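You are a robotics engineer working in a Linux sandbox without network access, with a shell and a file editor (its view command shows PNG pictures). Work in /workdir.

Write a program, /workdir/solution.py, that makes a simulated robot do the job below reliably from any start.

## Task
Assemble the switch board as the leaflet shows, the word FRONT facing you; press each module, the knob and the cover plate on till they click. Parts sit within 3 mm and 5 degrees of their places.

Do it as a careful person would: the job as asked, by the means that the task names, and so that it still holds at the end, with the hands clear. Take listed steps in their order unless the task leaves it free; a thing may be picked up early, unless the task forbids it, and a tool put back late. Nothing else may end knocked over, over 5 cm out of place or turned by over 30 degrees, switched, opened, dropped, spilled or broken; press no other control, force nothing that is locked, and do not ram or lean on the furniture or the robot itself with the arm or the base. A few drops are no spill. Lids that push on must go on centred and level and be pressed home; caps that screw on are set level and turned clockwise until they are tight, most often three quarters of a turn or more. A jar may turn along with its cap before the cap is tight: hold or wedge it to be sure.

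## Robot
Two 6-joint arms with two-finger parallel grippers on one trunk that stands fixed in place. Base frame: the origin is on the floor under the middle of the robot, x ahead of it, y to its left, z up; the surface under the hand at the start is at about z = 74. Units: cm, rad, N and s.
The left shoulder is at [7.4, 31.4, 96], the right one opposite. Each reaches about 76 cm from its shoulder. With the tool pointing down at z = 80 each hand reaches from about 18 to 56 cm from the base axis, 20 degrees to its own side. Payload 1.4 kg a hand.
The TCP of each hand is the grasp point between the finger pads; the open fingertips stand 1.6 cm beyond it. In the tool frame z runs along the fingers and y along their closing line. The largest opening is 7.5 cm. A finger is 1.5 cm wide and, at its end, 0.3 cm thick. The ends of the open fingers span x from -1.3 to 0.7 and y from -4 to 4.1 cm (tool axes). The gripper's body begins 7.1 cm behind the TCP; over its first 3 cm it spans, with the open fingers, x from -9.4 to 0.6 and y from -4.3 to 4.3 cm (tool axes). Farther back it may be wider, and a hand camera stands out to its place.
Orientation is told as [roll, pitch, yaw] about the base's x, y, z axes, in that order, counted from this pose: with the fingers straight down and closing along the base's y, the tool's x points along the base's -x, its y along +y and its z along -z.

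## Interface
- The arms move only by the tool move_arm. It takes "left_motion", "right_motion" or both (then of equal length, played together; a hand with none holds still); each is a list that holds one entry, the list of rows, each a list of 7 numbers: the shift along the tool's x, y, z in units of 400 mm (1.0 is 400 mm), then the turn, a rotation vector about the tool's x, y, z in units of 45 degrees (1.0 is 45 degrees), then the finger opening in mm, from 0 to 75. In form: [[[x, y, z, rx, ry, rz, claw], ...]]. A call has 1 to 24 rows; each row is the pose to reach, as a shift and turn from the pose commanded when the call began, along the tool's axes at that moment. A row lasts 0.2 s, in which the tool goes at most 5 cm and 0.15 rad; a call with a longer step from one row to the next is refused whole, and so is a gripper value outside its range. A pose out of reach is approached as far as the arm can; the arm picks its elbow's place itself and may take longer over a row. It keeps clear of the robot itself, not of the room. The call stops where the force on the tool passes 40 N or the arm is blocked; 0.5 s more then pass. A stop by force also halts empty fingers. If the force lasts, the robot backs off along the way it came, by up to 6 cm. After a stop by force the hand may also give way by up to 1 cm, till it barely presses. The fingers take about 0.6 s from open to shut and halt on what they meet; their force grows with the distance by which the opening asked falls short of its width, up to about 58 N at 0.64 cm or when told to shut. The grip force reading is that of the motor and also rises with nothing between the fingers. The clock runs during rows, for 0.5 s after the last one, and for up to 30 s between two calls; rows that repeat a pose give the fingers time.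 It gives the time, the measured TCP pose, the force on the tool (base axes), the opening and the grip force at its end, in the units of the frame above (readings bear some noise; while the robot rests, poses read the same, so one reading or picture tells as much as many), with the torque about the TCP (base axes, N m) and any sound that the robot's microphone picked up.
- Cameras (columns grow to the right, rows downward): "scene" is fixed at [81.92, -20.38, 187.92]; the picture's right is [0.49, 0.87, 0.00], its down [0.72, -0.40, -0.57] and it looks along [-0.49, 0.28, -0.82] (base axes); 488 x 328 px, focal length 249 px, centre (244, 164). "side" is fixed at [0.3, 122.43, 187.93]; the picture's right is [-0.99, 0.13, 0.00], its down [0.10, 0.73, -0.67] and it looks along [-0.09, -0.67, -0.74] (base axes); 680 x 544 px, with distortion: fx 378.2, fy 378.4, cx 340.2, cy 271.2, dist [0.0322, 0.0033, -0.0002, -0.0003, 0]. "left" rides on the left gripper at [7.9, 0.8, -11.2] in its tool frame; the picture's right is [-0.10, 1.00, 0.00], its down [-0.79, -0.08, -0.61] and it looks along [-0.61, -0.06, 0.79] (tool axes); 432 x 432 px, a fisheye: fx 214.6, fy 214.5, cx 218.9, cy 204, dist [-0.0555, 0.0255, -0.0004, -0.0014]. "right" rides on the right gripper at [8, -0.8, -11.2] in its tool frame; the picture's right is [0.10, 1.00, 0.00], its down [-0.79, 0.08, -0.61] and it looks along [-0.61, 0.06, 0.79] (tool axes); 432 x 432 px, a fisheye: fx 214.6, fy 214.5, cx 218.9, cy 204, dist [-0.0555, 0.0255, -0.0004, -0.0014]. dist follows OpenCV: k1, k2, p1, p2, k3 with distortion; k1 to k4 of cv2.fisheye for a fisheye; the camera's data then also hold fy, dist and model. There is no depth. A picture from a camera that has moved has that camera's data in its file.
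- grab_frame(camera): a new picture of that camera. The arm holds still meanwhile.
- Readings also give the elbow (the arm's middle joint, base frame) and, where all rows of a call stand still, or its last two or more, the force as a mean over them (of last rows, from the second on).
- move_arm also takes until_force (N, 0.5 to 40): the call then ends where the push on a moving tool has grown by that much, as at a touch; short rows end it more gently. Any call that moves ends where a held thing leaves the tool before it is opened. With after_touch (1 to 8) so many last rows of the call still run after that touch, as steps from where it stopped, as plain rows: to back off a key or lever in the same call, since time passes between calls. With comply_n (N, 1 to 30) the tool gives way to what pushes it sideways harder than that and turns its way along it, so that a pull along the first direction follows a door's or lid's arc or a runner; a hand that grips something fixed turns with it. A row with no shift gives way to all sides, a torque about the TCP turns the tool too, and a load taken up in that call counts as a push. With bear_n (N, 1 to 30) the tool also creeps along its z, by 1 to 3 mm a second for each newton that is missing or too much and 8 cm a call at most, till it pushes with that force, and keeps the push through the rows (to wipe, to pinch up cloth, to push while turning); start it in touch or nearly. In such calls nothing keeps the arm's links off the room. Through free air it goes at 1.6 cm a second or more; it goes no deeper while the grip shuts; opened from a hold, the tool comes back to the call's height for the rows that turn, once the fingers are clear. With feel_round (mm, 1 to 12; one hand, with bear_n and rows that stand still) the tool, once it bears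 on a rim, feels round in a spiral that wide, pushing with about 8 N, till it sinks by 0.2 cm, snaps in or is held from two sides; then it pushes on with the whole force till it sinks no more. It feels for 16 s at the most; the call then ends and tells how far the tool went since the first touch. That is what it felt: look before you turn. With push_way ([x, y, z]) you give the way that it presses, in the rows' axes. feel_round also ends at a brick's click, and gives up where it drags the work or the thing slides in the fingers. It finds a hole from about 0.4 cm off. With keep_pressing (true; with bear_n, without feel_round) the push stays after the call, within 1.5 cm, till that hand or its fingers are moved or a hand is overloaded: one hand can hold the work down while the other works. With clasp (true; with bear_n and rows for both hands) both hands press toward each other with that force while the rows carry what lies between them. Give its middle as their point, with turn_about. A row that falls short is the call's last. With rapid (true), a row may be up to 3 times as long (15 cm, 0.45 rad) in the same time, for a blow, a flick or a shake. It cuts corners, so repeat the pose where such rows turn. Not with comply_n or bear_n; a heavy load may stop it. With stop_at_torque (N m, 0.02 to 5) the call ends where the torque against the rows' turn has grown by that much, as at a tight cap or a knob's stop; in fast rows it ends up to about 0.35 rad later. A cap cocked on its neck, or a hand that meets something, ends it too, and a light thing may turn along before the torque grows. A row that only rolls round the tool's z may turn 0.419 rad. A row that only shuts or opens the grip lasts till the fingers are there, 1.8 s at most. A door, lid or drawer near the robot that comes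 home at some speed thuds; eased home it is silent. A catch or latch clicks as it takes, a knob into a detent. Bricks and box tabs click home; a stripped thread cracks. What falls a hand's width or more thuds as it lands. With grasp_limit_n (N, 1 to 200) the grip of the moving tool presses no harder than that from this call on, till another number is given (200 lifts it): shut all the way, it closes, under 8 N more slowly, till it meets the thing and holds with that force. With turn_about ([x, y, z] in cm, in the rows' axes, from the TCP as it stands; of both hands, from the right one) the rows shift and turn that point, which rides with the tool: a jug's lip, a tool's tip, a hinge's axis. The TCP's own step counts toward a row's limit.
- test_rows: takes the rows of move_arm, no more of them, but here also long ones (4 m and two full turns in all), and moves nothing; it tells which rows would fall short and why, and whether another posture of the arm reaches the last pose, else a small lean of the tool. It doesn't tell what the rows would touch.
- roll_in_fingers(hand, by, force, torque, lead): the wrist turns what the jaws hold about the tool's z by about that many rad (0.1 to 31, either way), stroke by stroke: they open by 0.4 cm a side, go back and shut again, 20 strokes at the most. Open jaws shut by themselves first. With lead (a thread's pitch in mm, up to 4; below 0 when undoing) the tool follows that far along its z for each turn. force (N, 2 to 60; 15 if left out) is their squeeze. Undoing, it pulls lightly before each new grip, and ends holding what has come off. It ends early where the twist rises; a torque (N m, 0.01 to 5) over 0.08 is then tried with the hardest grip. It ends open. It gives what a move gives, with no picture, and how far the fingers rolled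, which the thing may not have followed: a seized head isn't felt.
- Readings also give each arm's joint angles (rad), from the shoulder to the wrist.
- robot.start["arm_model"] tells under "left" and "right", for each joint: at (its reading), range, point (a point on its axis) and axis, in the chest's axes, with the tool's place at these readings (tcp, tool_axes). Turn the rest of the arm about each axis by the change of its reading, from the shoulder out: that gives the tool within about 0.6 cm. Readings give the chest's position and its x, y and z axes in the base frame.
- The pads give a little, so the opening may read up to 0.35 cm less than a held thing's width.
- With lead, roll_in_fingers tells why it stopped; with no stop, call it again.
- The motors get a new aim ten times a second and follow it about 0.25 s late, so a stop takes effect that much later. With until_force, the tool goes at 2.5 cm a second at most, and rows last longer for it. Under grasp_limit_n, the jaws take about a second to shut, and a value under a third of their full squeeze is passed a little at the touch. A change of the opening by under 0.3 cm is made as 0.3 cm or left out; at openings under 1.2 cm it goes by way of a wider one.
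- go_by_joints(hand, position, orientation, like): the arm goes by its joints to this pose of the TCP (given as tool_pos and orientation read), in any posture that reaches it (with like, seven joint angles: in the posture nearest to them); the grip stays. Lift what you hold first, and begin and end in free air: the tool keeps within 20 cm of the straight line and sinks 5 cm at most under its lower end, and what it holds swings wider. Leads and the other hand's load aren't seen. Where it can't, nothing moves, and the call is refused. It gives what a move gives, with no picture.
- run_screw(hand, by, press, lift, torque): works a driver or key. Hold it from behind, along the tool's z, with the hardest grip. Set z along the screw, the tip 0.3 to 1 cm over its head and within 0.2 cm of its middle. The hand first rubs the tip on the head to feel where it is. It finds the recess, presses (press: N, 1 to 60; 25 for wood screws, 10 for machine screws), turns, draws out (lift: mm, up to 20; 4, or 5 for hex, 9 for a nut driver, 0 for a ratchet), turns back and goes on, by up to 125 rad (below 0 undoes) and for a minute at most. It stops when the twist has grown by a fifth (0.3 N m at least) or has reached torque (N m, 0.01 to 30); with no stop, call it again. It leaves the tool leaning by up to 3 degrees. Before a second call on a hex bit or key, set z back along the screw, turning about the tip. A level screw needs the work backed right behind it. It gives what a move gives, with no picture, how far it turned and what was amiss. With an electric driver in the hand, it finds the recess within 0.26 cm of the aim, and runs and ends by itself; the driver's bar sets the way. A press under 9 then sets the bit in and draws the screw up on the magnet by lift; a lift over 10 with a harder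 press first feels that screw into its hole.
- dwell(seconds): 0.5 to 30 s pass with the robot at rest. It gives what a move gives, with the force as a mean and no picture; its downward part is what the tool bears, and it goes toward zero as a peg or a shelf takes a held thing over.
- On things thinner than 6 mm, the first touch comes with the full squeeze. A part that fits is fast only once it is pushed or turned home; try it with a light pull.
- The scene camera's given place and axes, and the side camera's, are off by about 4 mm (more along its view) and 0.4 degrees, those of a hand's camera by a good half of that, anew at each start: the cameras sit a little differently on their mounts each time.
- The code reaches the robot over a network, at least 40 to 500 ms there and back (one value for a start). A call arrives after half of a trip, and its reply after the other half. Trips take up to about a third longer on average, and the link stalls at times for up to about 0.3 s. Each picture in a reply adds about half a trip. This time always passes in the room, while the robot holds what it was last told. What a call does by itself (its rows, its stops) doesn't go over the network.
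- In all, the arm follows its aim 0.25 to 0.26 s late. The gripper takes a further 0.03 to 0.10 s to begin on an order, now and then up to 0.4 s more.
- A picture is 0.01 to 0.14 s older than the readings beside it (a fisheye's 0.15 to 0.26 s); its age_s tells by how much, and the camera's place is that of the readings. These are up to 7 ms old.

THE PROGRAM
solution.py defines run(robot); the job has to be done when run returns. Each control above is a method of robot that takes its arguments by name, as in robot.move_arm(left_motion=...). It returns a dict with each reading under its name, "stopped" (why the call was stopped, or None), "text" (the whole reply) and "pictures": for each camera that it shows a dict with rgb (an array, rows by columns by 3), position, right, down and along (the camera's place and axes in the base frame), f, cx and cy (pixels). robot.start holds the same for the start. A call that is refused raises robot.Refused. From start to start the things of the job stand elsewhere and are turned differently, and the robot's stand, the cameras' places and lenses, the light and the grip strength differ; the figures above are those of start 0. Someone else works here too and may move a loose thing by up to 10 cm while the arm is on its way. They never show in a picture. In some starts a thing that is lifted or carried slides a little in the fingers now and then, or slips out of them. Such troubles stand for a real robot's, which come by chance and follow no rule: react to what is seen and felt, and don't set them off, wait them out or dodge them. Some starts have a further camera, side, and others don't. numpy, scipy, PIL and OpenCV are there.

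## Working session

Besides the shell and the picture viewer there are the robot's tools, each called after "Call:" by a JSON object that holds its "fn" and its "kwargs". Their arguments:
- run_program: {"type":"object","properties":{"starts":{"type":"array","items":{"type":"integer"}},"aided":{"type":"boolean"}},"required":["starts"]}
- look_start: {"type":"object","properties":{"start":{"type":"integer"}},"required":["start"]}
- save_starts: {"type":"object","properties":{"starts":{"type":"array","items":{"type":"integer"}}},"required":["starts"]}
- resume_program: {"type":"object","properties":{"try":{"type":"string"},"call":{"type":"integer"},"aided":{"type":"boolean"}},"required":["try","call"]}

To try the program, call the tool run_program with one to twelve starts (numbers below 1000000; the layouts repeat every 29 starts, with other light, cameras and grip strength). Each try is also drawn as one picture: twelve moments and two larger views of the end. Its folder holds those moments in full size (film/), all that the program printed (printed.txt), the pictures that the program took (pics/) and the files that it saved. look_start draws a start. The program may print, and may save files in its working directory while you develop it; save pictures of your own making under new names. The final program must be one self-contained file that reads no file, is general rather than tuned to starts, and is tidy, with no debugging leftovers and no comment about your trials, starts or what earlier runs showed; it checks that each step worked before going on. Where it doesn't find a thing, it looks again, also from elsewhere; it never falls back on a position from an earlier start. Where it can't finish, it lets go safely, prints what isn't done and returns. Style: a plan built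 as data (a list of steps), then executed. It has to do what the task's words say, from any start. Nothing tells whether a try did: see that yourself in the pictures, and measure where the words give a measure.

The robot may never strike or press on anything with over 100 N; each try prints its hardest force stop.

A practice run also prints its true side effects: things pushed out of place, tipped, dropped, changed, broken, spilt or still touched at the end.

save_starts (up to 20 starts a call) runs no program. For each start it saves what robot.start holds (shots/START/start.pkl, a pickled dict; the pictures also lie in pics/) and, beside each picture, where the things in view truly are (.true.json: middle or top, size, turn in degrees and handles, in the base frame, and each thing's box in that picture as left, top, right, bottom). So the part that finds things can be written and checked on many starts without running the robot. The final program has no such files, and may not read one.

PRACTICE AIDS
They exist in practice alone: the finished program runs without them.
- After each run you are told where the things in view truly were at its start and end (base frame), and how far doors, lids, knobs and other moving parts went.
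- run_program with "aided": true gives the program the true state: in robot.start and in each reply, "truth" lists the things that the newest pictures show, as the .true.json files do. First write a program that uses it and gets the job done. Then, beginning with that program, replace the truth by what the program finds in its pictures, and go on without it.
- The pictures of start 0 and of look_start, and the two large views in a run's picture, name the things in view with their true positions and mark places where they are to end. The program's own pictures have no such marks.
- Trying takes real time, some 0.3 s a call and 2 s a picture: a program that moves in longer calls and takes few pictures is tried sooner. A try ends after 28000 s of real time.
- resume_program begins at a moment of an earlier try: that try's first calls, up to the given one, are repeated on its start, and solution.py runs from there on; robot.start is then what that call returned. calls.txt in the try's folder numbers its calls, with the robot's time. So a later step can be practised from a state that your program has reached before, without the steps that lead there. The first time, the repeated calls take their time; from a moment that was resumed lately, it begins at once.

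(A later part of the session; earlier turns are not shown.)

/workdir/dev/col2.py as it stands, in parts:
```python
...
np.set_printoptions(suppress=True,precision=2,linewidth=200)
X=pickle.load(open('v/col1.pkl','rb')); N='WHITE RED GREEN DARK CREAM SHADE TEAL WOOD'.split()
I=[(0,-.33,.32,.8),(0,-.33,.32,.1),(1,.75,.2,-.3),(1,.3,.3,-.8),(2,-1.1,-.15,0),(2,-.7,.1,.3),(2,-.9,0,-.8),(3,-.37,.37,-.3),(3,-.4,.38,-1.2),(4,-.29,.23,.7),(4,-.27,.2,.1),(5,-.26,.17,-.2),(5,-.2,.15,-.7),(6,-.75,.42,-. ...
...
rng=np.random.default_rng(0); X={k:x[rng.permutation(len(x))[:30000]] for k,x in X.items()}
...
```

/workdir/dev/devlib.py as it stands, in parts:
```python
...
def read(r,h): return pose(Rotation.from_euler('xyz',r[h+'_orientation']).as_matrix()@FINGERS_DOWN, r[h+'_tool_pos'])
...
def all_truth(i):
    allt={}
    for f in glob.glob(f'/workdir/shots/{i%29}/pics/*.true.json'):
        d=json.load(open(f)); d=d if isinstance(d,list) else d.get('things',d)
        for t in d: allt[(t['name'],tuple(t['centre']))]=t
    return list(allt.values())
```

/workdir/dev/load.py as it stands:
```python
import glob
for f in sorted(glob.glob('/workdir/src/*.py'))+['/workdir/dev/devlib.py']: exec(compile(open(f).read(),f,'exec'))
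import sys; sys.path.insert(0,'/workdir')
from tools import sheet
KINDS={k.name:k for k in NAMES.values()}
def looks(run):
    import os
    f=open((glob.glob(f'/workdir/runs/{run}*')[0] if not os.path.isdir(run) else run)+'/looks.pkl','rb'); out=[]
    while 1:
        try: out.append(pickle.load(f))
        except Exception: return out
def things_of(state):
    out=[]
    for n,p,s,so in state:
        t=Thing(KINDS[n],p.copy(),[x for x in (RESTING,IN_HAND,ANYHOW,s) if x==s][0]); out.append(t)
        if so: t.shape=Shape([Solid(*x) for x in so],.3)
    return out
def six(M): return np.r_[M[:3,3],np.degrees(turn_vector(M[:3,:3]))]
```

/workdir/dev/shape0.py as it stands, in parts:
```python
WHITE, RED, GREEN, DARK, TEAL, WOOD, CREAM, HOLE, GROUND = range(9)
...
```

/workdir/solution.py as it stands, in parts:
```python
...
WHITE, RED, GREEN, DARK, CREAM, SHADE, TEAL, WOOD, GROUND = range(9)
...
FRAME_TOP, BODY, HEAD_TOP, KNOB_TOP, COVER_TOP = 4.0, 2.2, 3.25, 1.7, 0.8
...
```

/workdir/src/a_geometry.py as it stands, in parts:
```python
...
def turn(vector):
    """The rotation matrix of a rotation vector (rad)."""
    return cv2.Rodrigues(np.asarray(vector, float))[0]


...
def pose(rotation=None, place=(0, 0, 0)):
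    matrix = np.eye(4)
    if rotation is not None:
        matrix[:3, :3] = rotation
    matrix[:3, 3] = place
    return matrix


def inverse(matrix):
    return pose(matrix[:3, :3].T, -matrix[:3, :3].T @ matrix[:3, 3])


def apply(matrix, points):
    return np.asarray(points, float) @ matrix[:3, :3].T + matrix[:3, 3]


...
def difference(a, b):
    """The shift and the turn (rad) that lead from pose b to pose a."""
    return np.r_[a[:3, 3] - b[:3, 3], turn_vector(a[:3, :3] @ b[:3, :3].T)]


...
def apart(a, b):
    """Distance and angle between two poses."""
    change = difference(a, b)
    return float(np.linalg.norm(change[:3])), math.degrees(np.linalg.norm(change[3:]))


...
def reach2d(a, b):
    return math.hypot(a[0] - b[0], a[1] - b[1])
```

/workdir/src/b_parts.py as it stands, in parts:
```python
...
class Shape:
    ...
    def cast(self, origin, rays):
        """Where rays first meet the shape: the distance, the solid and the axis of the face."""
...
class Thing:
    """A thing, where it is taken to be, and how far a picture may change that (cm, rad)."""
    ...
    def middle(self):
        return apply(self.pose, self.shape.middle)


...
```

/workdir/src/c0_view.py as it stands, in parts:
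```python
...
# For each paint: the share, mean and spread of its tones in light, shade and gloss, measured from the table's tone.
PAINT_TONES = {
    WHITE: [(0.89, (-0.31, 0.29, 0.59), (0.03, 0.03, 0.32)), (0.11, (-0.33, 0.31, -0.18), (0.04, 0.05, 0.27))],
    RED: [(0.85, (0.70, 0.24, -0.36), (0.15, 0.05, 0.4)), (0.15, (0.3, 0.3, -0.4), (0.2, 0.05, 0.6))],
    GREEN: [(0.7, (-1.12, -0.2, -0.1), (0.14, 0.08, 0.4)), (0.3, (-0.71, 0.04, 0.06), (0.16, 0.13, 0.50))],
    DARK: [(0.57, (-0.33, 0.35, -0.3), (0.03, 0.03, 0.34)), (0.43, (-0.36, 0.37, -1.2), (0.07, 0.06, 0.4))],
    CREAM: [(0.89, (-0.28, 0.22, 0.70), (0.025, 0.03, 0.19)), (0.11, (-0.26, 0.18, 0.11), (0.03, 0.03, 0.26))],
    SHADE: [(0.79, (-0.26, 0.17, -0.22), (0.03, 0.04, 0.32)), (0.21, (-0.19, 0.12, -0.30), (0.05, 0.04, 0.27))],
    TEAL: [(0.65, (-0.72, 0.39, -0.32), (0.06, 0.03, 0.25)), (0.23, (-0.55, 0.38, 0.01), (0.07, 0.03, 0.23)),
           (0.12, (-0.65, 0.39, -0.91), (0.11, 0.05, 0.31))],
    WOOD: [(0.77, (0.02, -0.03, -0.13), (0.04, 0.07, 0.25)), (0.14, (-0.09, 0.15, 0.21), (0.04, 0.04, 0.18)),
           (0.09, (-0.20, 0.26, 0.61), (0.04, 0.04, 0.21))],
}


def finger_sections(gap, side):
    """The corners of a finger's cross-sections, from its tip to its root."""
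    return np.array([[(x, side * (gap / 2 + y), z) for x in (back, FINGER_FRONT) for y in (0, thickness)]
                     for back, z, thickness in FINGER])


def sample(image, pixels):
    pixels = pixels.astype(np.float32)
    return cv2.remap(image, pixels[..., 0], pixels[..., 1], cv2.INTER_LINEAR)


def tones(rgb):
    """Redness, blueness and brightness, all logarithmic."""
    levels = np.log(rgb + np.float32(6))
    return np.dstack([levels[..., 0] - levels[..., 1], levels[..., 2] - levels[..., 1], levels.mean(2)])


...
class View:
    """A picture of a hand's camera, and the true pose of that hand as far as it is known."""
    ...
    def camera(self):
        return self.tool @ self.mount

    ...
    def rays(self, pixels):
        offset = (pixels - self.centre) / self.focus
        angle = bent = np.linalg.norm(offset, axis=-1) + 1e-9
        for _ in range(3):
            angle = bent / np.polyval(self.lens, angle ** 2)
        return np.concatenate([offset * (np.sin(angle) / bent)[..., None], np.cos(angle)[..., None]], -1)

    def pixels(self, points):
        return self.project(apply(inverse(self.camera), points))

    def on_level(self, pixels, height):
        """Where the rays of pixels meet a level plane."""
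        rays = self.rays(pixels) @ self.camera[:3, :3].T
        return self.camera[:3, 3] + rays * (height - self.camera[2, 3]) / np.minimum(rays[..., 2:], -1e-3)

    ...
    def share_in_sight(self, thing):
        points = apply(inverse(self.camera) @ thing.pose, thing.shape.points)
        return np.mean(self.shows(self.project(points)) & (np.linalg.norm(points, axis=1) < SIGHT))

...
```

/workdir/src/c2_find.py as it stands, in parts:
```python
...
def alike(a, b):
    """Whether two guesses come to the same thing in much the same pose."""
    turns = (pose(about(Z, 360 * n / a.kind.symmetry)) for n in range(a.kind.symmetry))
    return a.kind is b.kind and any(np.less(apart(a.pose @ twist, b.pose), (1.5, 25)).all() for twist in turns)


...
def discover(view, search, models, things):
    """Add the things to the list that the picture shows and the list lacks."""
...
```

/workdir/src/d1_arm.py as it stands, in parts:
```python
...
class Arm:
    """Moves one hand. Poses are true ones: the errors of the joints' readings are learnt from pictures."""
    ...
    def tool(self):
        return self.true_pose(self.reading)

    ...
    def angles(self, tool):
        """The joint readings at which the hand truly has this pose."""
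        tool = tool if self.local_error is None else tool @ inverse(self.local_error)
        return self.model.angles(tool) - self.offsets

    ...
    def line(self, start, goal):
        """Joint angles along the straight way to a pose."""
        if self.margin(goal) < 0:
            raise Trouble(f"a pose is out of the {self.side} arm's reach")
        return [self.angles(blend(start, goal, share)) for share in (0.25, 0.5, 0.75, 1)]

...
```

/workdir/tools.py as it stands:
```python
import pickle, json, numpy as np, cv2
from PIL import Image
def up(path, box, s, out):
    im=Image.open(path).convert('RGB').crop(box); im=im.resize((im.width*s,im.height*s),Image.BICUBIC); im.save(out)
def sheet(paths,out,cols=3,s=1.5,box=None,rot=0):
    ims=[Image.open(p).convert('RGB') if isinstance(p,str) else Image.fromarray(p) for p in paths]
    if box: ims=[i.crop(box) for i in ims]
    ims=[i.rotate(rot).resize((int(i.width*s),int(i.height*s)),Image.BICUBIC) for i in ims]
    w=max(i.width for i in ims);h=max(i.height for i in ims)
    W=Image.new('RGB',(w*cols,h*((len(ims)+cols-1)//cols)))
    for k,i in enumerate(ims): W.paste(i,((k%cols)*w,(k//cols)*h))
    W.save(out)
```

```bash
cd /workdir && cat > dev/err.py <<'EOF'
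exec(open('dev/load.py').read())
V=pickle.load(open('v/labelled.pkl','rb'))
for st in (33,36,41):
  for d in V:
    if d['st']==st: 
        print(st,d['side'][0],d['tag'][:11].ljust(11),d['reading'][:3,3].round(),'tool',six(inverse(d['reading'])@d['tool']),'base',np.r_[difference(d['tool'],d['reading'])[:3],np.degrees(difference(d['tool'],d['reading'])[3:])])
EOF
python3 dev/err.py
```

```text
33 l lookout     [45. 22. 94.] tool [ 0.14  0.6   0.71  0.03  6.15 -2.22] base [ 0.13  0.6  -0.71 -0.85  6.15  2.06]
33 l lookout     [43. -0. 93.] tool [ 0.71  1.88  0.67  0.62  5.86 -2.45] base [ 0.71  1.8  -0.88  2.15  5.64  2.07]
33 l lookout     [30.  3. 90.] tool [ 0.56  1.93 -0.16  1.2   5.64 -2.66] base [0.97 1.77 0.16 3.13 4.83 2.67]
33 l lookout     [32. 32. 90.] tool [ 0.02 -0.33  0.28  2.1   4.25 -2.56] base [-0.02 -0.33 -0.28 -2.1   4.24  2.57]
33 l lookout     [47. 39. 93.] tool [-0.04 -0.61  0.68  3.9   4.62 -3.57] base [ 0.1  -0.65 -0.62 -3.54  5.7   2.06]
33 l hover blank [54. 14. 82.] tool [ 1.11  0.4   0.26  4.33  3.61 -3.32] base [-0.29  1.08 -0.46  0.03  6.07  2.45]
33 l hover pilot [43. 15. 82.] tool [-0.54  1.1   0.6  -2.81  5.18 -1.62] base [ 0.19  1.28 -0.44  0.14  5.68  2.27]
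33 l hover red s [52. 22. 83.] tool [ 0.54  0.36  0.87  1.89  5.61 -2.81] base [ 0.04  0.36 -1.03 -1.45  6.19  1.58]
33 l hover outle [60. 24. 83.] tool [ 0.65 -0.06  0.72  4.01  3.96 -4.11] base [-0.21  0.09 -0.95 -1.9   6.5   1.68]
33 l hover blank [53. 34. 83.] tool [ 0.22 -0.48  0.32  5.5   2.25 -1.84] base [-0.53 -0.09 -0.31 -1.5   5.51  2.47]
33 l hover knob  [60. 16. 81.] tool [ 0.01  1.39  1.17 -3.67  4.75 -0.33] base [-0.42  1.43 -1.03 -0.4   5.64  2.04]
33 l hover white [45. 23. 82.] tool [ 0.41 -0.09  0.26  6.    0.76 -3.17] base [-0.15  0.36 -0.31 -0.14  6.38  2.44]
33 l hover white [54. 30. 82.] tool [ 0.09 -0.3   0.39  5.95  0.12 -2.94] base [-0.3  -0.02 -0.39 -1.29  6.09  2.3 ]
33 r lookout     [ 46. -28.  93.] tool [ 0.76 -0.23 -0.47  1.19 -0.74  2.26] base [-0.87 -0.23  0.19 -0.37 -0.75 -2.52]
33 r lookout     [36. -3. 92.] tool [ 0.56 -0.25 -0.28  1.65  0.34  2.36] base [-0.32 -0.59  0.13 -0.97 -0.37 -2.71]
36 l lookout     [45. 22. 93.] tool [-0.48  0.16 -0.73  1.67 -3.62 -1.7 ] base [ 0.18  0.16  0.85 -2.19 -3.61  0.96]
36 l lookout     [43. -0. 93.] tool [-0.55 -0.38 -0.38  0.87 -3.66 -1.39] base [ 0.1  -0.52  0.55 -3.15 -2.27  1.01]
36 l lookout     [30.  2. 90.] tool [-0.38 -0.67 -0.05  1.22 -4.03 -1.03] base [-0.2  -0.74  0.05 -3.71 -2.    1.02]
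36 l lookout     [32. 32. 90.] tool [-0.15  0.02 -0.05  0.6  -5.24 -1.27] base [ 0.15  0.02  0.05 -0.6  -5.25  1.24]
36 l lookout     [47. 39. 93.] tool [-0.35  0.57 -0.78 -0.79 -4.03 -0.67] base [ 0.21  0.53  0.86 -0.53 -4.03  0.9 ]
36 l hover blank [46. 14. 82.] tool [-0.28  0.06 -0.33  3.73 -1.15 -1.69] base [ 0.17  0.2   0.35 -2.37 -3.21  1.48]
36 l hover pilot [46.  6. 82.] tool [-0.69  0.   -0.5  -2.8  -3.17  0.21] base [ 0.09 -0.37  0.76 -2.54 -3.19  1.15]
36 l hover red s [53. 14. 83.] tool [-0.46 -0.15 -0.2  -2.29 -3.54 -0.84] base [ 0.02 -0.45  0.27 -2.46 -3.32  1.19]
36 l hover outle [60. 18. 82.] tool [-0.43  0.08 -0.86 -0.15 -4.22 -0.56] base [-0.    0.09  0.96 -2.03 -3.7   0.55]
36 l hover blank [44. 26. 82.] tool [-0.41 -0.06  0.3  -1.81 -4.2  -2.52] base [ 0.13 -0.28 -0.4  -1.9  -4.49  1.89]
36 l hover white [49. 21. 82.] tool [-0.36  0.13 -0.38 -4.01 -0.18 -2.  ] base [-0.13 -0.4   0.34 -2.6  -3.32  1.52]
36 l hover white [36. 34. 82.] tool [-0.33 -0.09  0.01 -2.92 -3.83 -2.13] base [ 0.13 -0.31 -0.07 -0.97 -4.94  1.55]
36 r lookout     [ 46. -28.  93.] tool [ 0.18  0.21 -0.26 -1.44 -1.28 -0.48] base [-0.26  0.21  0.18  1.19 -1.28  0.94]
36 r lookout     [36. -3. 92.] tool [ 0.06  0.06 -0.05 -1.65 -0.44 -0.38] base [-0.09  0.    0.04  1.42  0.62  0.8 ]
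41 l lookout     [45. 22. 94.] tool [ 0.01  0.21  0.37 -1.09  3.14  1.01] base [ 0.13  0.22 -0.35  1.37  3.14 -0.53]
41 l lookout     [43. -0. 93.] tool [ 0.35  1.04  0.5  -0.89  3.17  1.04] base [ 0.46  0.94 -0.59  2.78  1.94 -0.66]
41 l lookout     [30.  2. 90.] tool [ 0.15  1.15  0.04 -0.76  3.09  0.76] base [ 0.71  0.92 -0.04  2.72  1.65 -0.75]
41 l lookout     [32. 32. 90.] tool [-0.24 -0.37 -0.52 -0.04  3.59  0.77] base [ 0.24 -0.37  0.52  0.05  3.59 -0.76]
41 l lookout     [47. 39. 93.] tool [-0.16 -0.64  0.29  1.39  2.96  0.19] base [ 0.07 -0.68 -0.22 -0.44  3.18 -0.65]
41 l hover blank [34. 35. 82.] tool [ 0.08 -0.42 -0.07 -0.72  2.68  0.55] base [ 0.1  -0.42  0.07 -0.44  2.74 -0.52]
41 l hover pilot [45. 13. 83.] tool [ 0.27  0.6  -0.04  1.56  2.78  0.81] base [ 0.36  0.55  0.07  1.46  2.86 -0.69]
41 l hover red s [54. 17. 82.] tool [ 0.26 -0.14  0.29  3.12  0.25  1.76] base [-0.04  0.35 -0.21  1.21  3.27 -0.85]
41 l hover outle [62. 24. 82.] tool [ 0.41 -0.14  0.47  0.52  3.6   0.7 ] base [-0.22 -0.08 -0.59  0.77  3.52 -0.85]
41 l hover blank [55. 33. 82.] tool [ 0.15 -0.28  0.17 -1.04  3.7   1.11] base [ 0.01 -0.31 -0.19 -0.54  3.84 -0.97]
41 l hover white [53. 25. 83.] tool [ 0.03  0.19  0.5  -1.21  3.33  1.22] base [ 0.12  0.22 -0.47  0.76  3.61 -0.64]
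41 l hover white [43. 31. 82.] tool [ 0.07 -0.56 -0.24 -1.8   2.22  0.37] base [ 0.45 -0.33  0.25 -0.78  2.61 -0.94]
41 r lookout     [ 46. -28.  93.] tool [ 0.22 -0.24 -0.05  0.66  1.86  0.32] base [-0.22 -0.24 -0.03 -0.51  1.86 -0.53]
41 r lookout     [36. -3. 92.] tool [ 0.44 -0.74  0.16  1.03  2.3   0.29] base [ 0.17 -0.82 -0.27 -2.17  1.19 -0.55]
```

```bash
cd /workdir && cat > dev/err2.py <<'EOF'
exec(open('dev/load.py').read())
from scipy.optimize import least_squares
V=pickle.load(open('v/labelled.pkl','rb'))
class R: pass
for mode in ('j','j+t','j+t+mount','j+t+r+mount'):
  print(mode); allres=[]
  for st in sorted({d['st'] for d in V}):
    r=R(); r.start=pickle.load(open(glob.glob(f'runs/015_start{st}/data.pkl')[0],'rb'))['start']; a=Arm(r,'left')
    D=[d for d in V if d['st']==st and d['side']=='left']; q=[a.model.angles(d['reading']) for d in D]
    sd=np.r_[[.05]*6,[3 if 't' in mode.split('+') else 1e-5]*3,[.03 if 'r' in mode.split('+') else 1e-6]*3,np.array([.25,.25,.25,.005,.005,.005])*(1 if 'mount' in mode else 1e-4)]
    def res(p):
        p=p*sd
        return np.array([difference(pose(turn(p[9:12]),p[6:9])@a.model.tool(qq+p[:6])@a.mount@pose(turn(p[15:]),p[12:15])@inverse(a.mount),d['tool']) for qq,d in zip(q,D)])
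    s=least_squares(lambda p:np.r_[(res(p)/[.1,.1,.1,.005,.005,.005]).ravel(),p],np.zeros(18)); p=s.x*sd; e=res(s.x); allres.append(e)
    if mode!='j': print(st,np.degrees(p[:6]),p[6:9],np.degrees(p[9:12]) if '+r' in mode else '',np.r_[p[12:15],np.degrees(p[15:])] if 'mount' in mode else '')
  e=np.vstack(allres); print('  rms',e[:,:3].std(0),np.degrees(e[:,3:].std(0)))
EOF
python3 dev/err2.py
```

```text
j
  rms [0.31 0.4  0.24] [0.37 0.48 0.19]
j+t
33 [-0.96  0.2  -0.31  5.9  -1.71  1.53] [ 2.23 -0.03 -0.51]  
36 [-0.58 -0.49  0.65 -4.28 -1.04  0.81] [-1.32  0.15  0.27]  
37 [-0.22 -0.14  0.93 -0.34  0.39 -2.63] [ 0.24 -0.24  0.23]  
38 [ 0.18  0.88 -0.81  2.55  1.18 -1.94] [ 0.94 -0.39  0.35]  
41 [-0.01  0.46 -0.7   3.67  0.1  -0.78] [ 1.33 -0.2  -0.18]  
43 [-0.22 -0.88  1.99 -0.14 -0.17  2.33] [0.79 0.41 0.09]  
51 [-0.26  0.45  0.15  1.35 -0.24  2.59] [0.61 0.17 0.59]  
57 [ 0.16  0.22 -0.41 -0.72  1.54 -1.57] [-0.11 -0.64 -0.03]  
  rms [0.17 0.21 0.12] [0.32 0.35 0.18]
j+t+mount
33 [-0.91  0.18 -0.65  6.47 -1.63  1.54] [ 1.98 -0.05 -0.57]  [ 0.21  0.08  0.31 -0.25  0.04 -0.06]
36 [-0.5  -0.48  1.06 -4.48 -1.15  0.88] [-1.32  0.2   0.12]  [ 0.1   0.33 -0.1  -0.17  0.25  0.15]
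37 [-0.13 -0.17  0.85 -0.12  0.42 -2.5 ] [ 0.28 -0.31 -0.05]  [ 0.19  0.12 -0.17 -0.14  0.01 -0.03]
38 [ 0.07  0.46 -0.88  3.2   1.18 -2.02] [ 0.85 -0.32 -0.26]  [ 0.08  0.44  0.09 -0.16  0.1   0.08]
41 [-0.15  0.5   0.01  3.16  0.05 -0.88] [ 1.46 -0.16 -0.15]  [-0.19  0.18 -0.17 -0.29  0.06  0.13]
43 [-0.15 -0.78  1.51  0.55 -0.36  2.33] [ 0.79  0.3  -0.33]  [ 0.16  0.15 -0.19 -0.39  0.27  0.12]
51 [-0.22  0.53 -0.07  1.58 -0.29  2.6 ] [ 0.75  0.19 -0.01]  [-0.05  0.31 -0.49 -0.14  0.07  0.04]
57 [ 0.32 -0.18  0.74 -1.16  1.48 -1.39] [-0.09 -0.35 -0.08]  [-0.12  0.45  0.15 -0.32  0.09  0.13]
  rms [0.1  0.13 0.11] [0.31 0.34 0.18]
j+t+r+mount
33 [-0.98  0.55 -0.68  6.41 -1.54  1.53] [ 2.42 -0.35 -0.48] [-0.18 -0.3  -0.07] [ 0.2   0.07  0.31 -0.2   0.04 -0.05]
36 [-0.33 -0.28  1.02 -4.37 -1.51  0.87] [-0.57  0.65 -0.13] [ 0.29 -0.38  0.24] [ 0.13  0.33 -0.07 -0.17  0.25  0.14]
37 [-0.31  0.41  0.77 -0.06  0.05 -2.51] [ 1.39  0.03 -0.31] [ 0.2  -0.71 -0.13] [ 0.21  0.14 -0.19 -0.1  -0.   -0.05]
38 [-0.32  1.83 -1.04  3.09  1.08 -2.05] [ 2.66 -0.44 -0.32] [-0.09 -1.25 -0.35] [ 0.11  0.46  0.08 -0.1   0.03  0.01]
41 [-0.42  1.21 -0.12  3.27 -0.04 -0.87] [ 2.42 -0.17 -0.25] [-0.02 -0.68 -0.27] [-0.16  0.2  -0.16 -0.36  0.09  0.14]
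43 [-0.45  0.85  1.19  0.55 -0.32  2.41] [ 2.98  0.29 -0.46] [-0.04 -1.49 -0.34] [ 0.2   0.16 -0.19 -0.28  0.16  0.02]
51 [-0.26  0.61 -0.08  1.56 -0.26  2.6 ] [0.8  0.12 0.02] [-0.05 -0.05 -0.04] [-0.06  0.31 -0.49 -0.13  0.08  0.05]
57 [ 0.13  0.47  0.7  -1.23  1.38 -1.37] [ 0.8  -0.25 -0.17] [ 0.05 -0.61 -0.19] [-0.11  0.48  0.13 -0.29  0.04  0.09]
  rms [0.1  0.12 0.09] [0.24 0.33 0.18]
```

```bash
cd /workdir && cat > dev/col1.py <<'EOF'
exec(open('dev/load.py').read())
V=[d for d in pickle.load(open('v/labelled.pkl','rb')) if d['sup']>.5]; rng=np.random.default_rng(0)
X_={k:[] for k in range(8)}
px=np.stack(np.meshgrid(np.arange(432.),np.arange(270.)),-1)
for d in V:
    v=View(d['pic'],d['mount'],d['tool'],d['gap'],d['wood']); th=things_of(d['things']); dist,w,p,f=[c.reshape(270,432) for c in v.cast(th,v.rays(px.reshape(-1,2)))]
    g=v.on_level(px,74); ok=(v.free[:270]>0)&(((w>=0)&(dist<38))|((w<0)&(g[...,0]>25)&(g[...,0]<66)&(abs(g[...,1])<50)))
    key=p.astype(np.uint8); ok&=cv2.erode(key,np.ones((5,5)))==cv2.dilate(key,np.ones((5,5)))
    x=tones(v.image[:270])-d['wood']
    for k in range(8):
        a=x[ok&(p==k)]
        if len(a): X_[k].append(a[rng.permutation(len(a))[:max(len(a)//(40 if k>5 else 6),min(len(a),40))]])
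X_={k:np.vstack(x) for k,x in X_.items()}; pickle.dump(X_,open('v/col1.pkl','wb'))
ims=[]
for ax,rg in(((0,2),((-1.6,1.4),(-2.2,1.5))),((0,1),((-1.6,1.4),(-.6,.8)))):
  for k in range(8):
    H=np.histogram2d(X_[k][:,ax[1]],X_[k][:,ax[0]],(150,190),(rg[1],rg[0]))[0][::-1]; im=np.dstack([(255*np.log1p(H)/np.log1p(H.max())).astype(np.uint8)]*3).copy()
    cv2.line(im,(int(190*1.26/3),0),(int(190*1.26/3),150),(255,0,0)); cv2.putText(im,'WHITE RED GREEN DARK CREAM SHADE TEAL WOOD'.split()[k],(2,12),0,.45,(255,255,0)); ims.append(im)
sheet(ims,'v/a.png',8,1)
EOF
python3 dev/col1.py && python3 dev/col2.py
```

```text
WHITE [0.92 0.   0.   0.03 0.05 0.01 0.   0.  ]
RED [0. 1. 0. 0. 0. 0. 0. 0.]
GREEN [0.02 0.   0.98 0.   0.   0.   0.   0.  ]
DARK [0.01 0.   0.   0.97 0.   0.   0.02 0.  ]
CREAM [0.05 0.   0.   0.   0.95 0.   0.   0.  ]
SHADE [0.01 0.   0.   0.   0.01 0.98 0.   0.  ]
TEAL [0.   0.   0.   0.01 0.   0.   0.99 0.  ]
WOOD [0.02 0.   0.   0.   0.   0.   0.   0.97]
    WHITE: [(0.89, -0.31, 0.30, 0.65, 0.02, 0.03, 0.25), (0.11, -0.34, 0.30, -0.07, 0.04, 0.03, 0.24)],
    RED: [(0.74, 0.78, 0.23, -0.46, 0.09, 0.04, 0.33), (0.26, 0.53, 0.30, -0.31, 0.16, 0.04, 0.48)],
    GREEN: [(0.81, -1.13, -0.20, -0.06, 0.12, 0.06, 0.27), (0.08, -0.62, 0.13, 0.68, 0.16, 0.12, 0.30), (0.10, -1.40, -0.23, -0.92, 0.19, 0.09, 0.29)],
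    DARK: [(0.72, -0.33, 0.36, -0.24, 0.03, 0.03, 0.31), (0.28, -0.44, 0.37, -1.22, 0.09, 0.04, 0.29)],
    CREAM: [(0.93, -0.28, 0.23, 0.77, 0.02, 0.03, 0.14), (0.07, -0.27, 0.19, 0.40, 0.02, 0.02, 0.12)],
    SHADE: [(0.90, -0.23, 0.16, -0.22, 0.04, 0.04, 0.24), (0.10, -0.23, 0.13, -0.54, 0.04, 0.04, 0.28)],
    TEAL: [(0.62, -0.71, 0.40, -0.32, 0.06, 0.02, 0.24), (0.27, -0.54, 0.38, 0.01, 0.06, 0.02, 0.24), (0.11, -0.69, 0.38, -0.87, 0.10, 0.03, 0.26)],
    WOOD: [(0.44, 0.04, -0.07, -0.18, 0.03, 0.06, 0.20), (0.15, -0.09, 0.16, 0.25, 0.04, 0.04, 0.17), (0.10, -0.20, 0.27, 0.63, 0.04, 0.04, 0.19), (0.32, -0.01, 0.04, -0.03, 0.03, 0.04, 0.24)],
```

View /workdir/v/a.png

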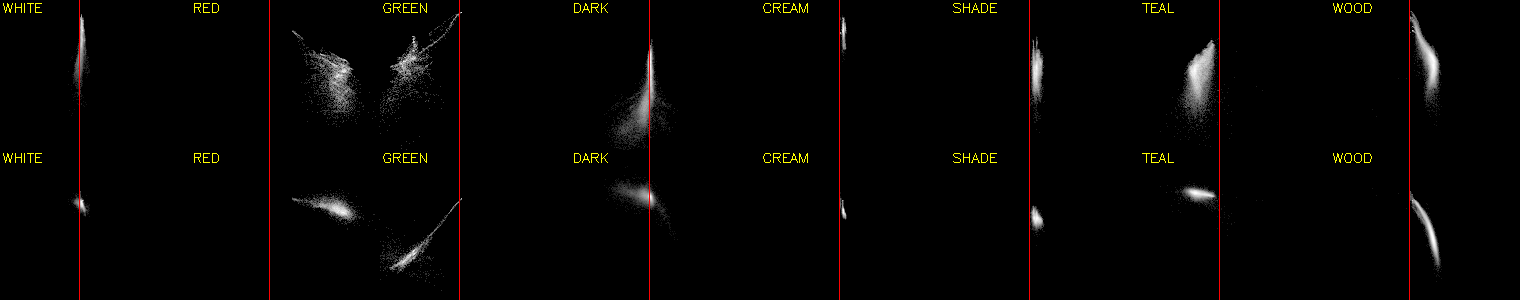

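```bash
cd /workdir && python3 - <<'EOF'
import re
s=open('src/c0_view.py').read()
a=s.index('PAINT_TONES = {'); b=s.index('def finger_sections')
s=s[:a]+'''PAINT_TONES = {
    WHITE: [(0.89, (-0.31, 0.30, 0.65), (0.03, 0.035, 0.28)), (0.11, (-0.34, 0.30, -0.07), (0.04, 0.04, 0.26))],
    RED: [(0.74, (0.78, 0.23, -0.46), (0.12, 0.05, 0.38)), (0.26, (0.45, 0.30, -0.31), (0.22, 0.05, 0.5))],
    GREEN: [(0.9, (-1.15, -0.20, -0.15), (0.15, 0.07, 0.4)), (0.1, (-0.66, 0.10, 0.5), (0.16, 0.12, 0.35))],
    DARK: [(0.7, (-0.33, 0.36, -0.26), (0.03, 0.033, 0.33)), (0.3, (-0.42, 0.37, -1.22), (0.09, 0.05, 0.35))],
    CREAM: [(0.92, (-0.28, 0.23, 0.76), (0.025, 0.033, 0.18)), (0.08, (-0.27, 0.19, 0.35), (0.03, 0.03, 0.2))],
    SHADE: [(0.88, (-0.24, 0.16, -0.22), (0.04, 0.04, 0.28)), (0.12, (-0.23, 0.13, -0.6), (0.05, 0.04, 0.32))],
    TEAL: [(0.62, (-0.71, 0.40, -0.32), (0.06, 0.03, 0.25)), (0.27, (-0.54, 0.38, 0.01), (0.06, 0.03, 0.24)),
           (0.11, (-0.69, 0.38, -0.87), (0.10, 0.04, 0.28))],
    WOOD: [(0.75, (0.02, -0.03, -0.12), (0.04, 0.07, 0.25)), (0.15, (-0.09, 0.16, 0.25), (0.04, 0.04, 0.18)),
           (0.10, (-0.20, 0.27, 0.63), (0.04, 0.04, 0.2))],
}


'''+s[b:]
open('src/c0_view.py','w').write(s)
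EOF
cat > dev/disc.py <<'EOF'
exec(open('dev/load.py').read())
V=pickle.load(open('v/labelled.pkl','rb'))
MODELS=lambda s:[Thing(k) for k in s.kinds]
def cmp(found,truth):
    out=[]
    for t in truth:
        c=[f for f in found if reach2d(f.middle,t.middle)<2 and (f.kind in PARTS)==(t.kind in PARTS) and (f.kind is t.kind or f.kind in PARTS)]
        if not c: out.append('MISS:'+t.kind.name); continue
        f=c[0]; found=[x for x in found if x is not f]
        if not alike(f,t): out.append(f'WRONG:{t.kind.name}->{f.kind.name} {apart(f.pose,t.pose)[1]:.0f}')
    return out+['EXTRA:%s@%s'%(f.kind.name,f.middle.round()) for f in found]
if __name__=='__main__':
  for st in map(int,sys.argv[1].split(',')):
    things=[]; t0=time.time(); D=[d for d in V if d['st']==st and d['tag']=='lookout']
    for d in D:
        v=View(d['pic'],d['mount'],d['tool'],d['gap'],d['wood'])
        for s in SEARCHES: discover(v,s,[m for m in MODELS(s) if m.kind in PARTS or not any(t.kind is m.kind for t in things)],things)
        print(len(things),end=' ')
    print(st,cmp(things,things_of(D[0]['things'])),'%.0fs'%(time.time()-t0),flush=True)
EOF
python3 dev/disc.py 33,36,37,38,41,43,51,57
```

```text
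13 13 13 13 13 13 13 33 ['WRONG:outlet->fan regulator 90', 'WRONG:knob->knob 156', 'MISS:cover', 'MISS:cover tray'] 19s
10 12 12 13 13 13 13 36 ['WRONG:fan regulator->fan regulator 89', 'MISS:cover', 'MISS:cover tray'] 30s
11 12 12 12 12 14 15 37 ['MISS:pilot light', 'WRONG:outlet->fan regulator 89', 'WRONG:knob->knob 172', 'EXTRA:white switch@[ 29. -15.  76.]'] 18s
11 11 11 11 12 14 14 38 ['WRONG:fan regulator->fan regulator 90', 'WRONG:outlet->white switch 90', 'MISS:knob'] 24s
12 13 13 14 14 16 16 41 ['WRONG:outlet->fan regulator 90', 'EXTRA:white switch@[33.  3. 76.]'] 16s
13 13 13 13 15 17 17 43 ['WRONG:outlet->fan regulator 90', 'WRONG:blank->blank 170', 'EXTRA:white switch@[35. 33. 76.]', 'EXTRA:white switch@[35. 38. 76.]'] 17s
12 13 13 13 13 13 13 51 ['WRONG:outlet->fan regulator 178', 'MISS:cover', 'MISS:cover tray'] 18s
12 13 13 13 13 13 13 57 ['WRONG:fan regulator->fan regulator 90', 'WRONG:outlet->fan regulator 180', 'WRONG:knob->knob 98', 'MISS:cover', 'MISS:cover tray'] 19s
```

```bash
cd /workdir && cat > dev/crop.py <<'EOF'
exec(open('dev/load.py').read())
V=pickle.load(open('v/labelled.pkl','rb')); ims=[]
for name in ('fan regulator','outlet'):
  c=[]
  for d in V:
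    v=View(d['pic'],d['mount'],d['tool'],d['gap'],d['wood'])
    for t in things_of(d['things']):
        if t.kind.name==name and v.share_in_sight(t)>.95: c.append((np.linalg.norm(t.middle-v.camera[:3,3]),d['st'],v,t))
  c.sort(key=lambda e:e[0]); seen=[]
  for dist,st,v,t in c:
    if st in seen: continue
    seen.append(st)
    g=np.stack(np.meshgrid(np.linspace(-4,4,190),np.linspace(4,-4,190),HEAD_TOP),-1)[:,:,0]
    im=sample(v.rgb,v.pixels(apply(t.pose,g))).copy(); cv2.putText(im,f'{st} {dist:.0f}',(2,12),0,.45,(255,255,0)); ims.append(im)
  while len(ims)%8: ims.append(ims[-1]*0)
sheet(ims,'v/a.png',8,1)
EOF
python3 dev/crop.py; python3 -c "
import json,glob
for f in glob.glob('/workdir/shots/4/pics/*scene*.true.json'):
    d=json.load(open(f)); d=d if isinstance(d,list) else d.get('things',d)
    for t in d: print(t)
"; ls pics | head -20
```

```text
{'name': 'switch board frame', 'centre': [56.9, -0.3, 76.0], 'size': [17.0, 15.2, 4.0], 'yaw': 174.0, 'tilt': 0, 'foot_top_z': [74.0, 78.0], 'box': [338, 192, 398, 245]}
{'name': 'white switch module', 'centre': [45.4, 22.7, 75.5], 'size': [2.2, 4.5, 3.5], 'yaw': 69.0, 'tilt': 85, 'foot_top_z': [74.2, 76.7], 'box': [357, 166, 370, 177]}
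{'name': 'white switch module', 'centre': [53.9, 29.7, 75.5], 'size': [2.2, 4.5, 3.5], 'yaw': 55.0, 'tilt': 85, 'foot_top_z': [74.2, 76.7], 'box': [382, 165, 394, 176]}
{'name': 'black blank module', 'centre': [53.9, 14.4, 75.4], 'size': [2.2, 4.5, 3.3], 'yaw': -57.0, 'tilt': 85, 'foot_top_z': [74.2, 76.7], 'box': [368, 187, 380, 196]}
{'name': 'white switch module', 'centre': [48.3, 14.7, 75.5], 'size': [2.2, 4.5, 3.5], 'yaw': 177.0, 'tilt': 85, 'foot_top_z': [74.2, 76.7], 'box': [356, 180, 368, 191]}
{'name': 'fan regulator module', 'centre': [60.6, 33.0, 76.5], 'size': [4.4, 4.5, 4.3], 'yaw': -92.0, 'tilt': 0, 'foot_top_z': [74.4, 78.7], 'box': [399, 164, 414, 178]}
{'name': 'green pilot light module', 'centre': [42.6, 14.7, 75.4], 'size': [2.2, 4.5, 3.3], 'yaw': 86.0, 'tilt': 85, 'foot_top_z': [74.2, 76.7], 'box': [343, 174, 356, 185]}
{'name': 'red switch module', 'centre': [52.0, 22.3, 76.1], 'size': [2.2, 4.5, 3.5], 'yaw': -92.0, 'tilt': 0, 'foot_top_z': [74.4, 77.9], 'box': [372, 171, 384, 183]}
{'name': 'three-pin outlet module', 'centre': [60.3, 24.5, 76.0], 'size': [4.4, 4.5, 3.3], 'yaw': -92.0, 'tilt': 0, 'foot_top_z': [74.4, 77.7], 'box': [391, 175, 407, 190]}
{'name': 'white switch module', 'centre': [42.2, 29.3, 75.5], 'size': [2.2, 4.5, 3.5], 'yaw': -172.0, 'tilt': 85, 'foot_top_z': [74.2, 76.7], 'box': [357, 155, 368, 165]}
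{'name': 'black blank module', 'centre': [52.4, 34.3, 76.0], 'size': [2.2, 4.5, 3.3], 'yaw': -92.0, 'tilt': 0, 'foot_top_z': [74.4, 77.7], 'box': [383, 156, 396, 167]}
{'name': 'round fan knob', 'centre': [60.1, 16.0, 75.2], 'size': [2.7, 2.7, 1.7], 'yaw': -92.0, 'tilt': 0, 'foot_top_z': [74.4, 76.1], 'box': [386, 193, 394, 200]}
{'name': 'brown cover plate', 'centre': [52.8, -24.2, 76.6], 'size': [18.8, 17.0, 0.8], 'yaw': -90.0, 'tilt': 0, 'foot_top_z': [76.2, 77.0], 'box': [296, 225, 363, 288]}
{'name': 'yellow t-shirt', 'centre': [40.4, 76.7, 76.8], 'corners': [[38.5, 88.8, 77.7], [30.9, 76.6, 75.0], [42.6, 66.9, 76.9], [46.9, 84.1, 74.2]], 'top_z': 82.1, 'own_corners': [[38.1, 71.6, 74.1], [32.6, 81.8, 74.2], [32.2, 81.1, 74.2], [45.1, 74.3, 74.1]], 'lies_open': 0.19, 'neck': [46.2, 81.5, 74.5], 'box': [378, 89, 413, 120]}
{'name': 'cover tray', 'centre': [52.8, -24.2, 75.1], 'size': [25.0, 25.0, 2.2], 'yaw': -90.0, 'tilt': 0, 'foot_top_z': [74.0, 76.2], 'box': [283, 219, 375, 302]}
{'name': 'module tray', 'centre': [52.1, 25.3, 74.7], 'size': [27.0, 25.0, 1.4], 'yaw': -92.0, 'tilt': 0, 'foot_top_z': [74.0, 75.4], 'box': [341, 147, 419, 208]}
```

View /workdir/v/a.png

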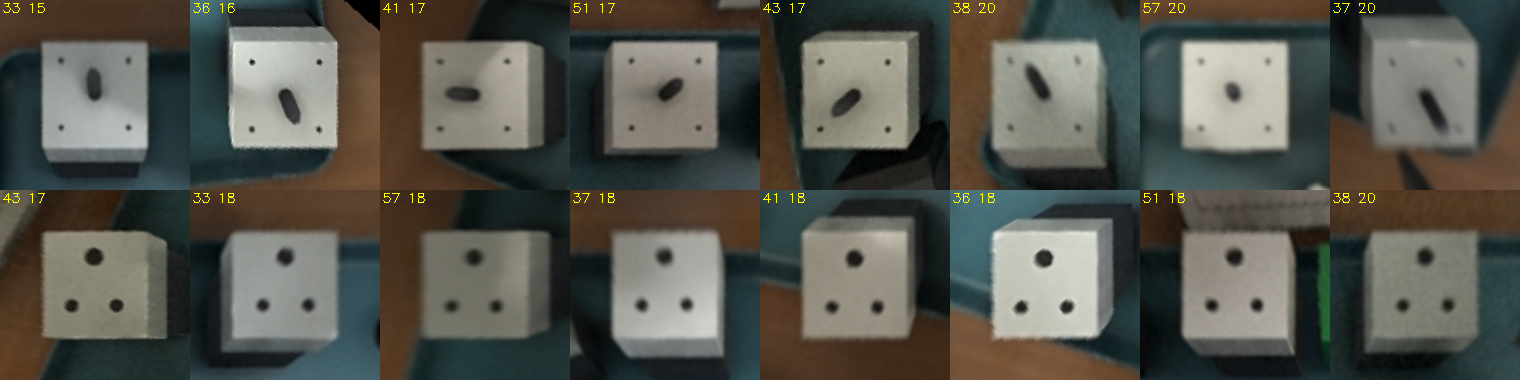

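```bash
cd /workdir && sed -i "s/for name in ('fan regulator','outlet')/for name in ('white switch','red switch','pilot light','knob')/; s/t.kind.name==name and/t.kind.name==name and t.pose[2,2]>.9 and/; s/while len(ims)%8: ims.append(ims\[-1\]\*0)/ims=ims[:len(ims)-len(seen)+8]\n  while len(ims)%8: ims.append(ims[-1]*0)/; s/HEAD_TOP),-1)/t.shape.bounds[1,2]),-1)/" dev/crop.py && python3 dev/crop.py; cat > /tmp/y.py <<'EOF'
exec(open('dev/load.py').read())
for st in range(29):
    T=all_truth(st); g=lambda n:[(int(t['yaw']),tuple(np.round(t['centre'][:2]).astype(int).tolist())) for t in T if n in t['name']][0]
    print(st,g('module tray'),g('regulator'),g('outlet')[0],[int(t['yaw']) for t in T if 'module' in t['name'] and t['tilt']==0 and t['size'][0]<3],end=' | ')
EOF
python3 /tmp/y.py; ls v pics
```

```text
0 (-90, (53, 32)) (147, (61, 41)) -90 [-90, -90, -90, -90, -90, -90] | pics:

v:
a.png
b.png
c.png
col0.pkl
col1.pkl
d.png
labelled.pklTraceback (most recent call last):
  File "/tmp/y.py", line 4, in <module>
    print(st,g('module tray'),g('regulator'),g('outlet')[0],[int(t['yaw']) for t in T if 'module' in t['name'] and t['tilt']==0 and t['size'][0]<3],end=' | ')
             ~^^^^^^^^^^^^^^^
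  File "/tmp/y.py", line 3, in <lambda>
    T=all_truth(st); g=lambda n:[(int(t['yaw']),tuple(np.round(t['centre'][:2]).astype(int).tolist())) for t in T if n in t['name']][0]
                                ~~~~~~~~~~~~~~~~~~~~~~~~~~~~~~~~~~~~~~~~~~~~~~~~~~~~~~~~~~~~~~~~~~~~~~~~~~~~~~~~~~~~~~~~~~~~~~~~~~~~^^^
IndexError: list index out of range
```

View /workdir/v/a.png

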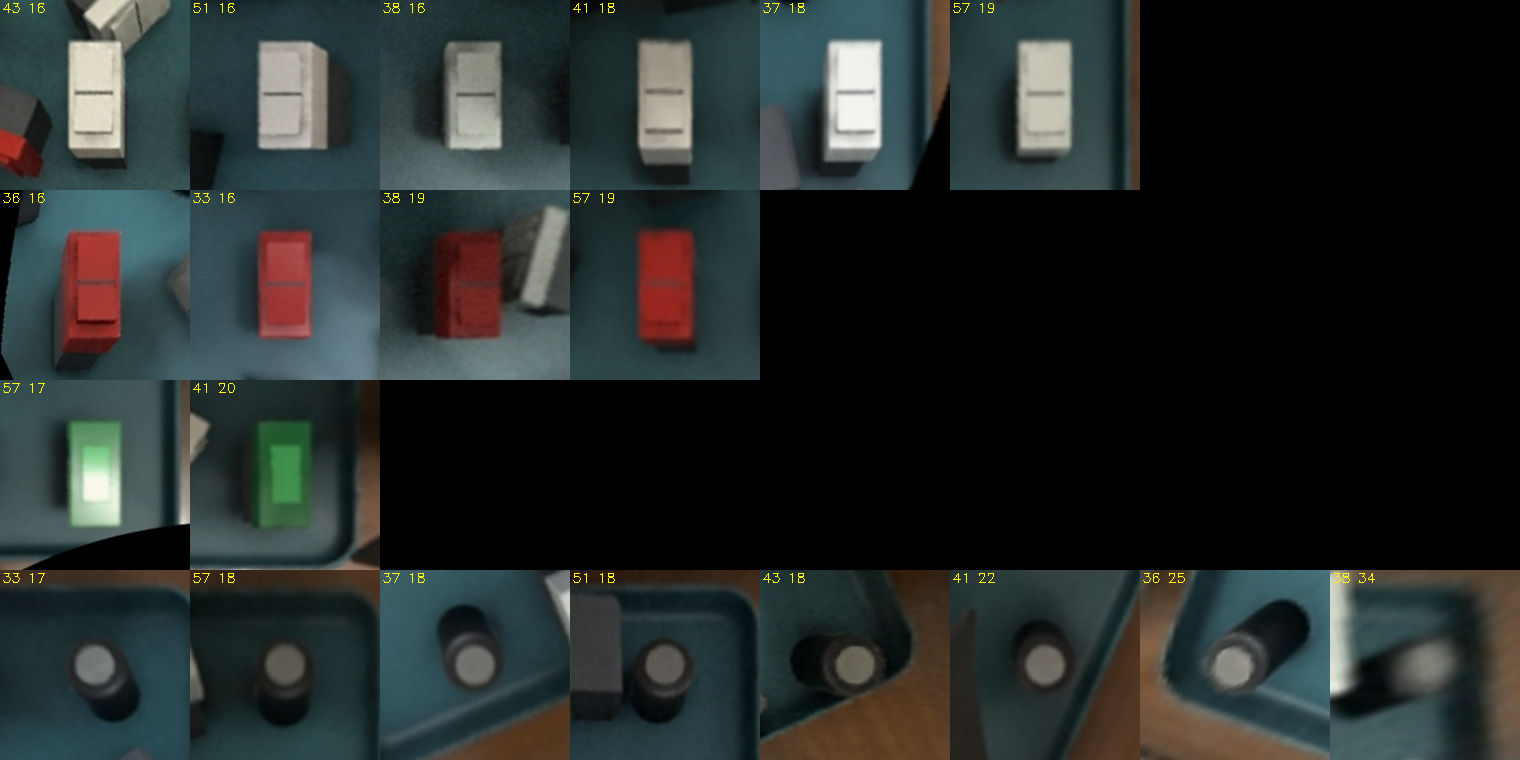

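```bash
cd /workdir && cat > /tmp/y.py <<'EOF'
exec(open('dev/load.py').read())
for r in ('011','012','013','014'):
    L=looks(r)
    T=[l['truth'] for l in L if l['truth']][-1]
    print(r,[(t['name'][:9],int(t['yaw']),t['centre'][2]) for t in T if t['centre'][2]>77.2 or 'frame' in t['name']])
out=[]
for st in range(29):
    T=all_truth(st); out.append([(int(t['yaw'])) for t in T if 'regul' in t['name']][:1])
print(out)
EOF
python3 /tmp/y.py; ls runs/003_start2/pics runs/004_start0/pics | head -40; python3 -c "
from PIL import Image
for n in 'bcd': print(Image.open('/workdir/v/%s.png'%n).size)"
```

```text
011 [('switch bo', -88, 76.0), ('white swi', -88, 78.9)]
012 [('switch bo', -88, 76.0), ('white swi', -88, 77.5)]
013 [('switch bo', -90, 76.0), ('white swi', 90, 77.5), ('white swi', -91, 77.5), ('fan regul', 90, 78.0), ('white swi', 90, 77.6), ('black bla', 89, 77.5), ('switch bo', -97, 87.3)]
014 [('switch bo', -91, 76.0), ('white swi', -91, 77.5), ('fan regul', 89, 78.0), ('green pil', -91, 77.5), ('red switc', -91, 77.5), ('three-pin', -91, 77.5), ('round fan', -59, 80.0), ('brown cov', 84, 79.7)]
[[147], [-90], [-74], [-90], [-92], [-90], [-90], [84], [111], [-159], [-160], [-90], [-157], [-1], [170], [-69], [-176], [145], [-90], [-90], [-89], [-91], [-90], [176], [-90], [-90], [-89], [-94], [-90]]
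runs/003_start2/pics:
000_left.json
000_left.png
000_right.json
000_right.png
000_scene.json
000_scene.png
000_side.json
000_side.png

runs/004_start0/pics:
000_left.json
000_left.png
000_right.json
000_right.png
000_scene.json
000_scene.png
000_side.json
000_side.png
003_right.json
003_right.png
006_right.json
006_right.png
008_right.json
008_right.png
010_right.json
010_right.png
013_right.json
013_right.png
018_left.json
018_left.png
020_left.json
020_left.png
023_left.json
023_left.png
025_left.json
025_left.png
027_left.json
027_left.png
(1812, 604)
(1560, 1290)
(1296, 1296)
```

```bash
cd /workdir && python3 - <<'EOF'
from PIL import Image
for n in 'cd':
    im=Image.open('v/%s.png'%n); im.thumbnail((600,600)); im.save('/tmp/%s.png'%n)
im=Image.open('v/b.png'); im.thumbnail((1200,600)); 
o=Image.new('RGB',(1200,1000)); o.paste(im,(0,0)); o.paste(Image.open('/tmp/c.png'),(0,400)); o.paste(Image.open('/tmp/d.png'),(600,400)); o.save('v/a.png')
EOF
```

```text
(no output)
```

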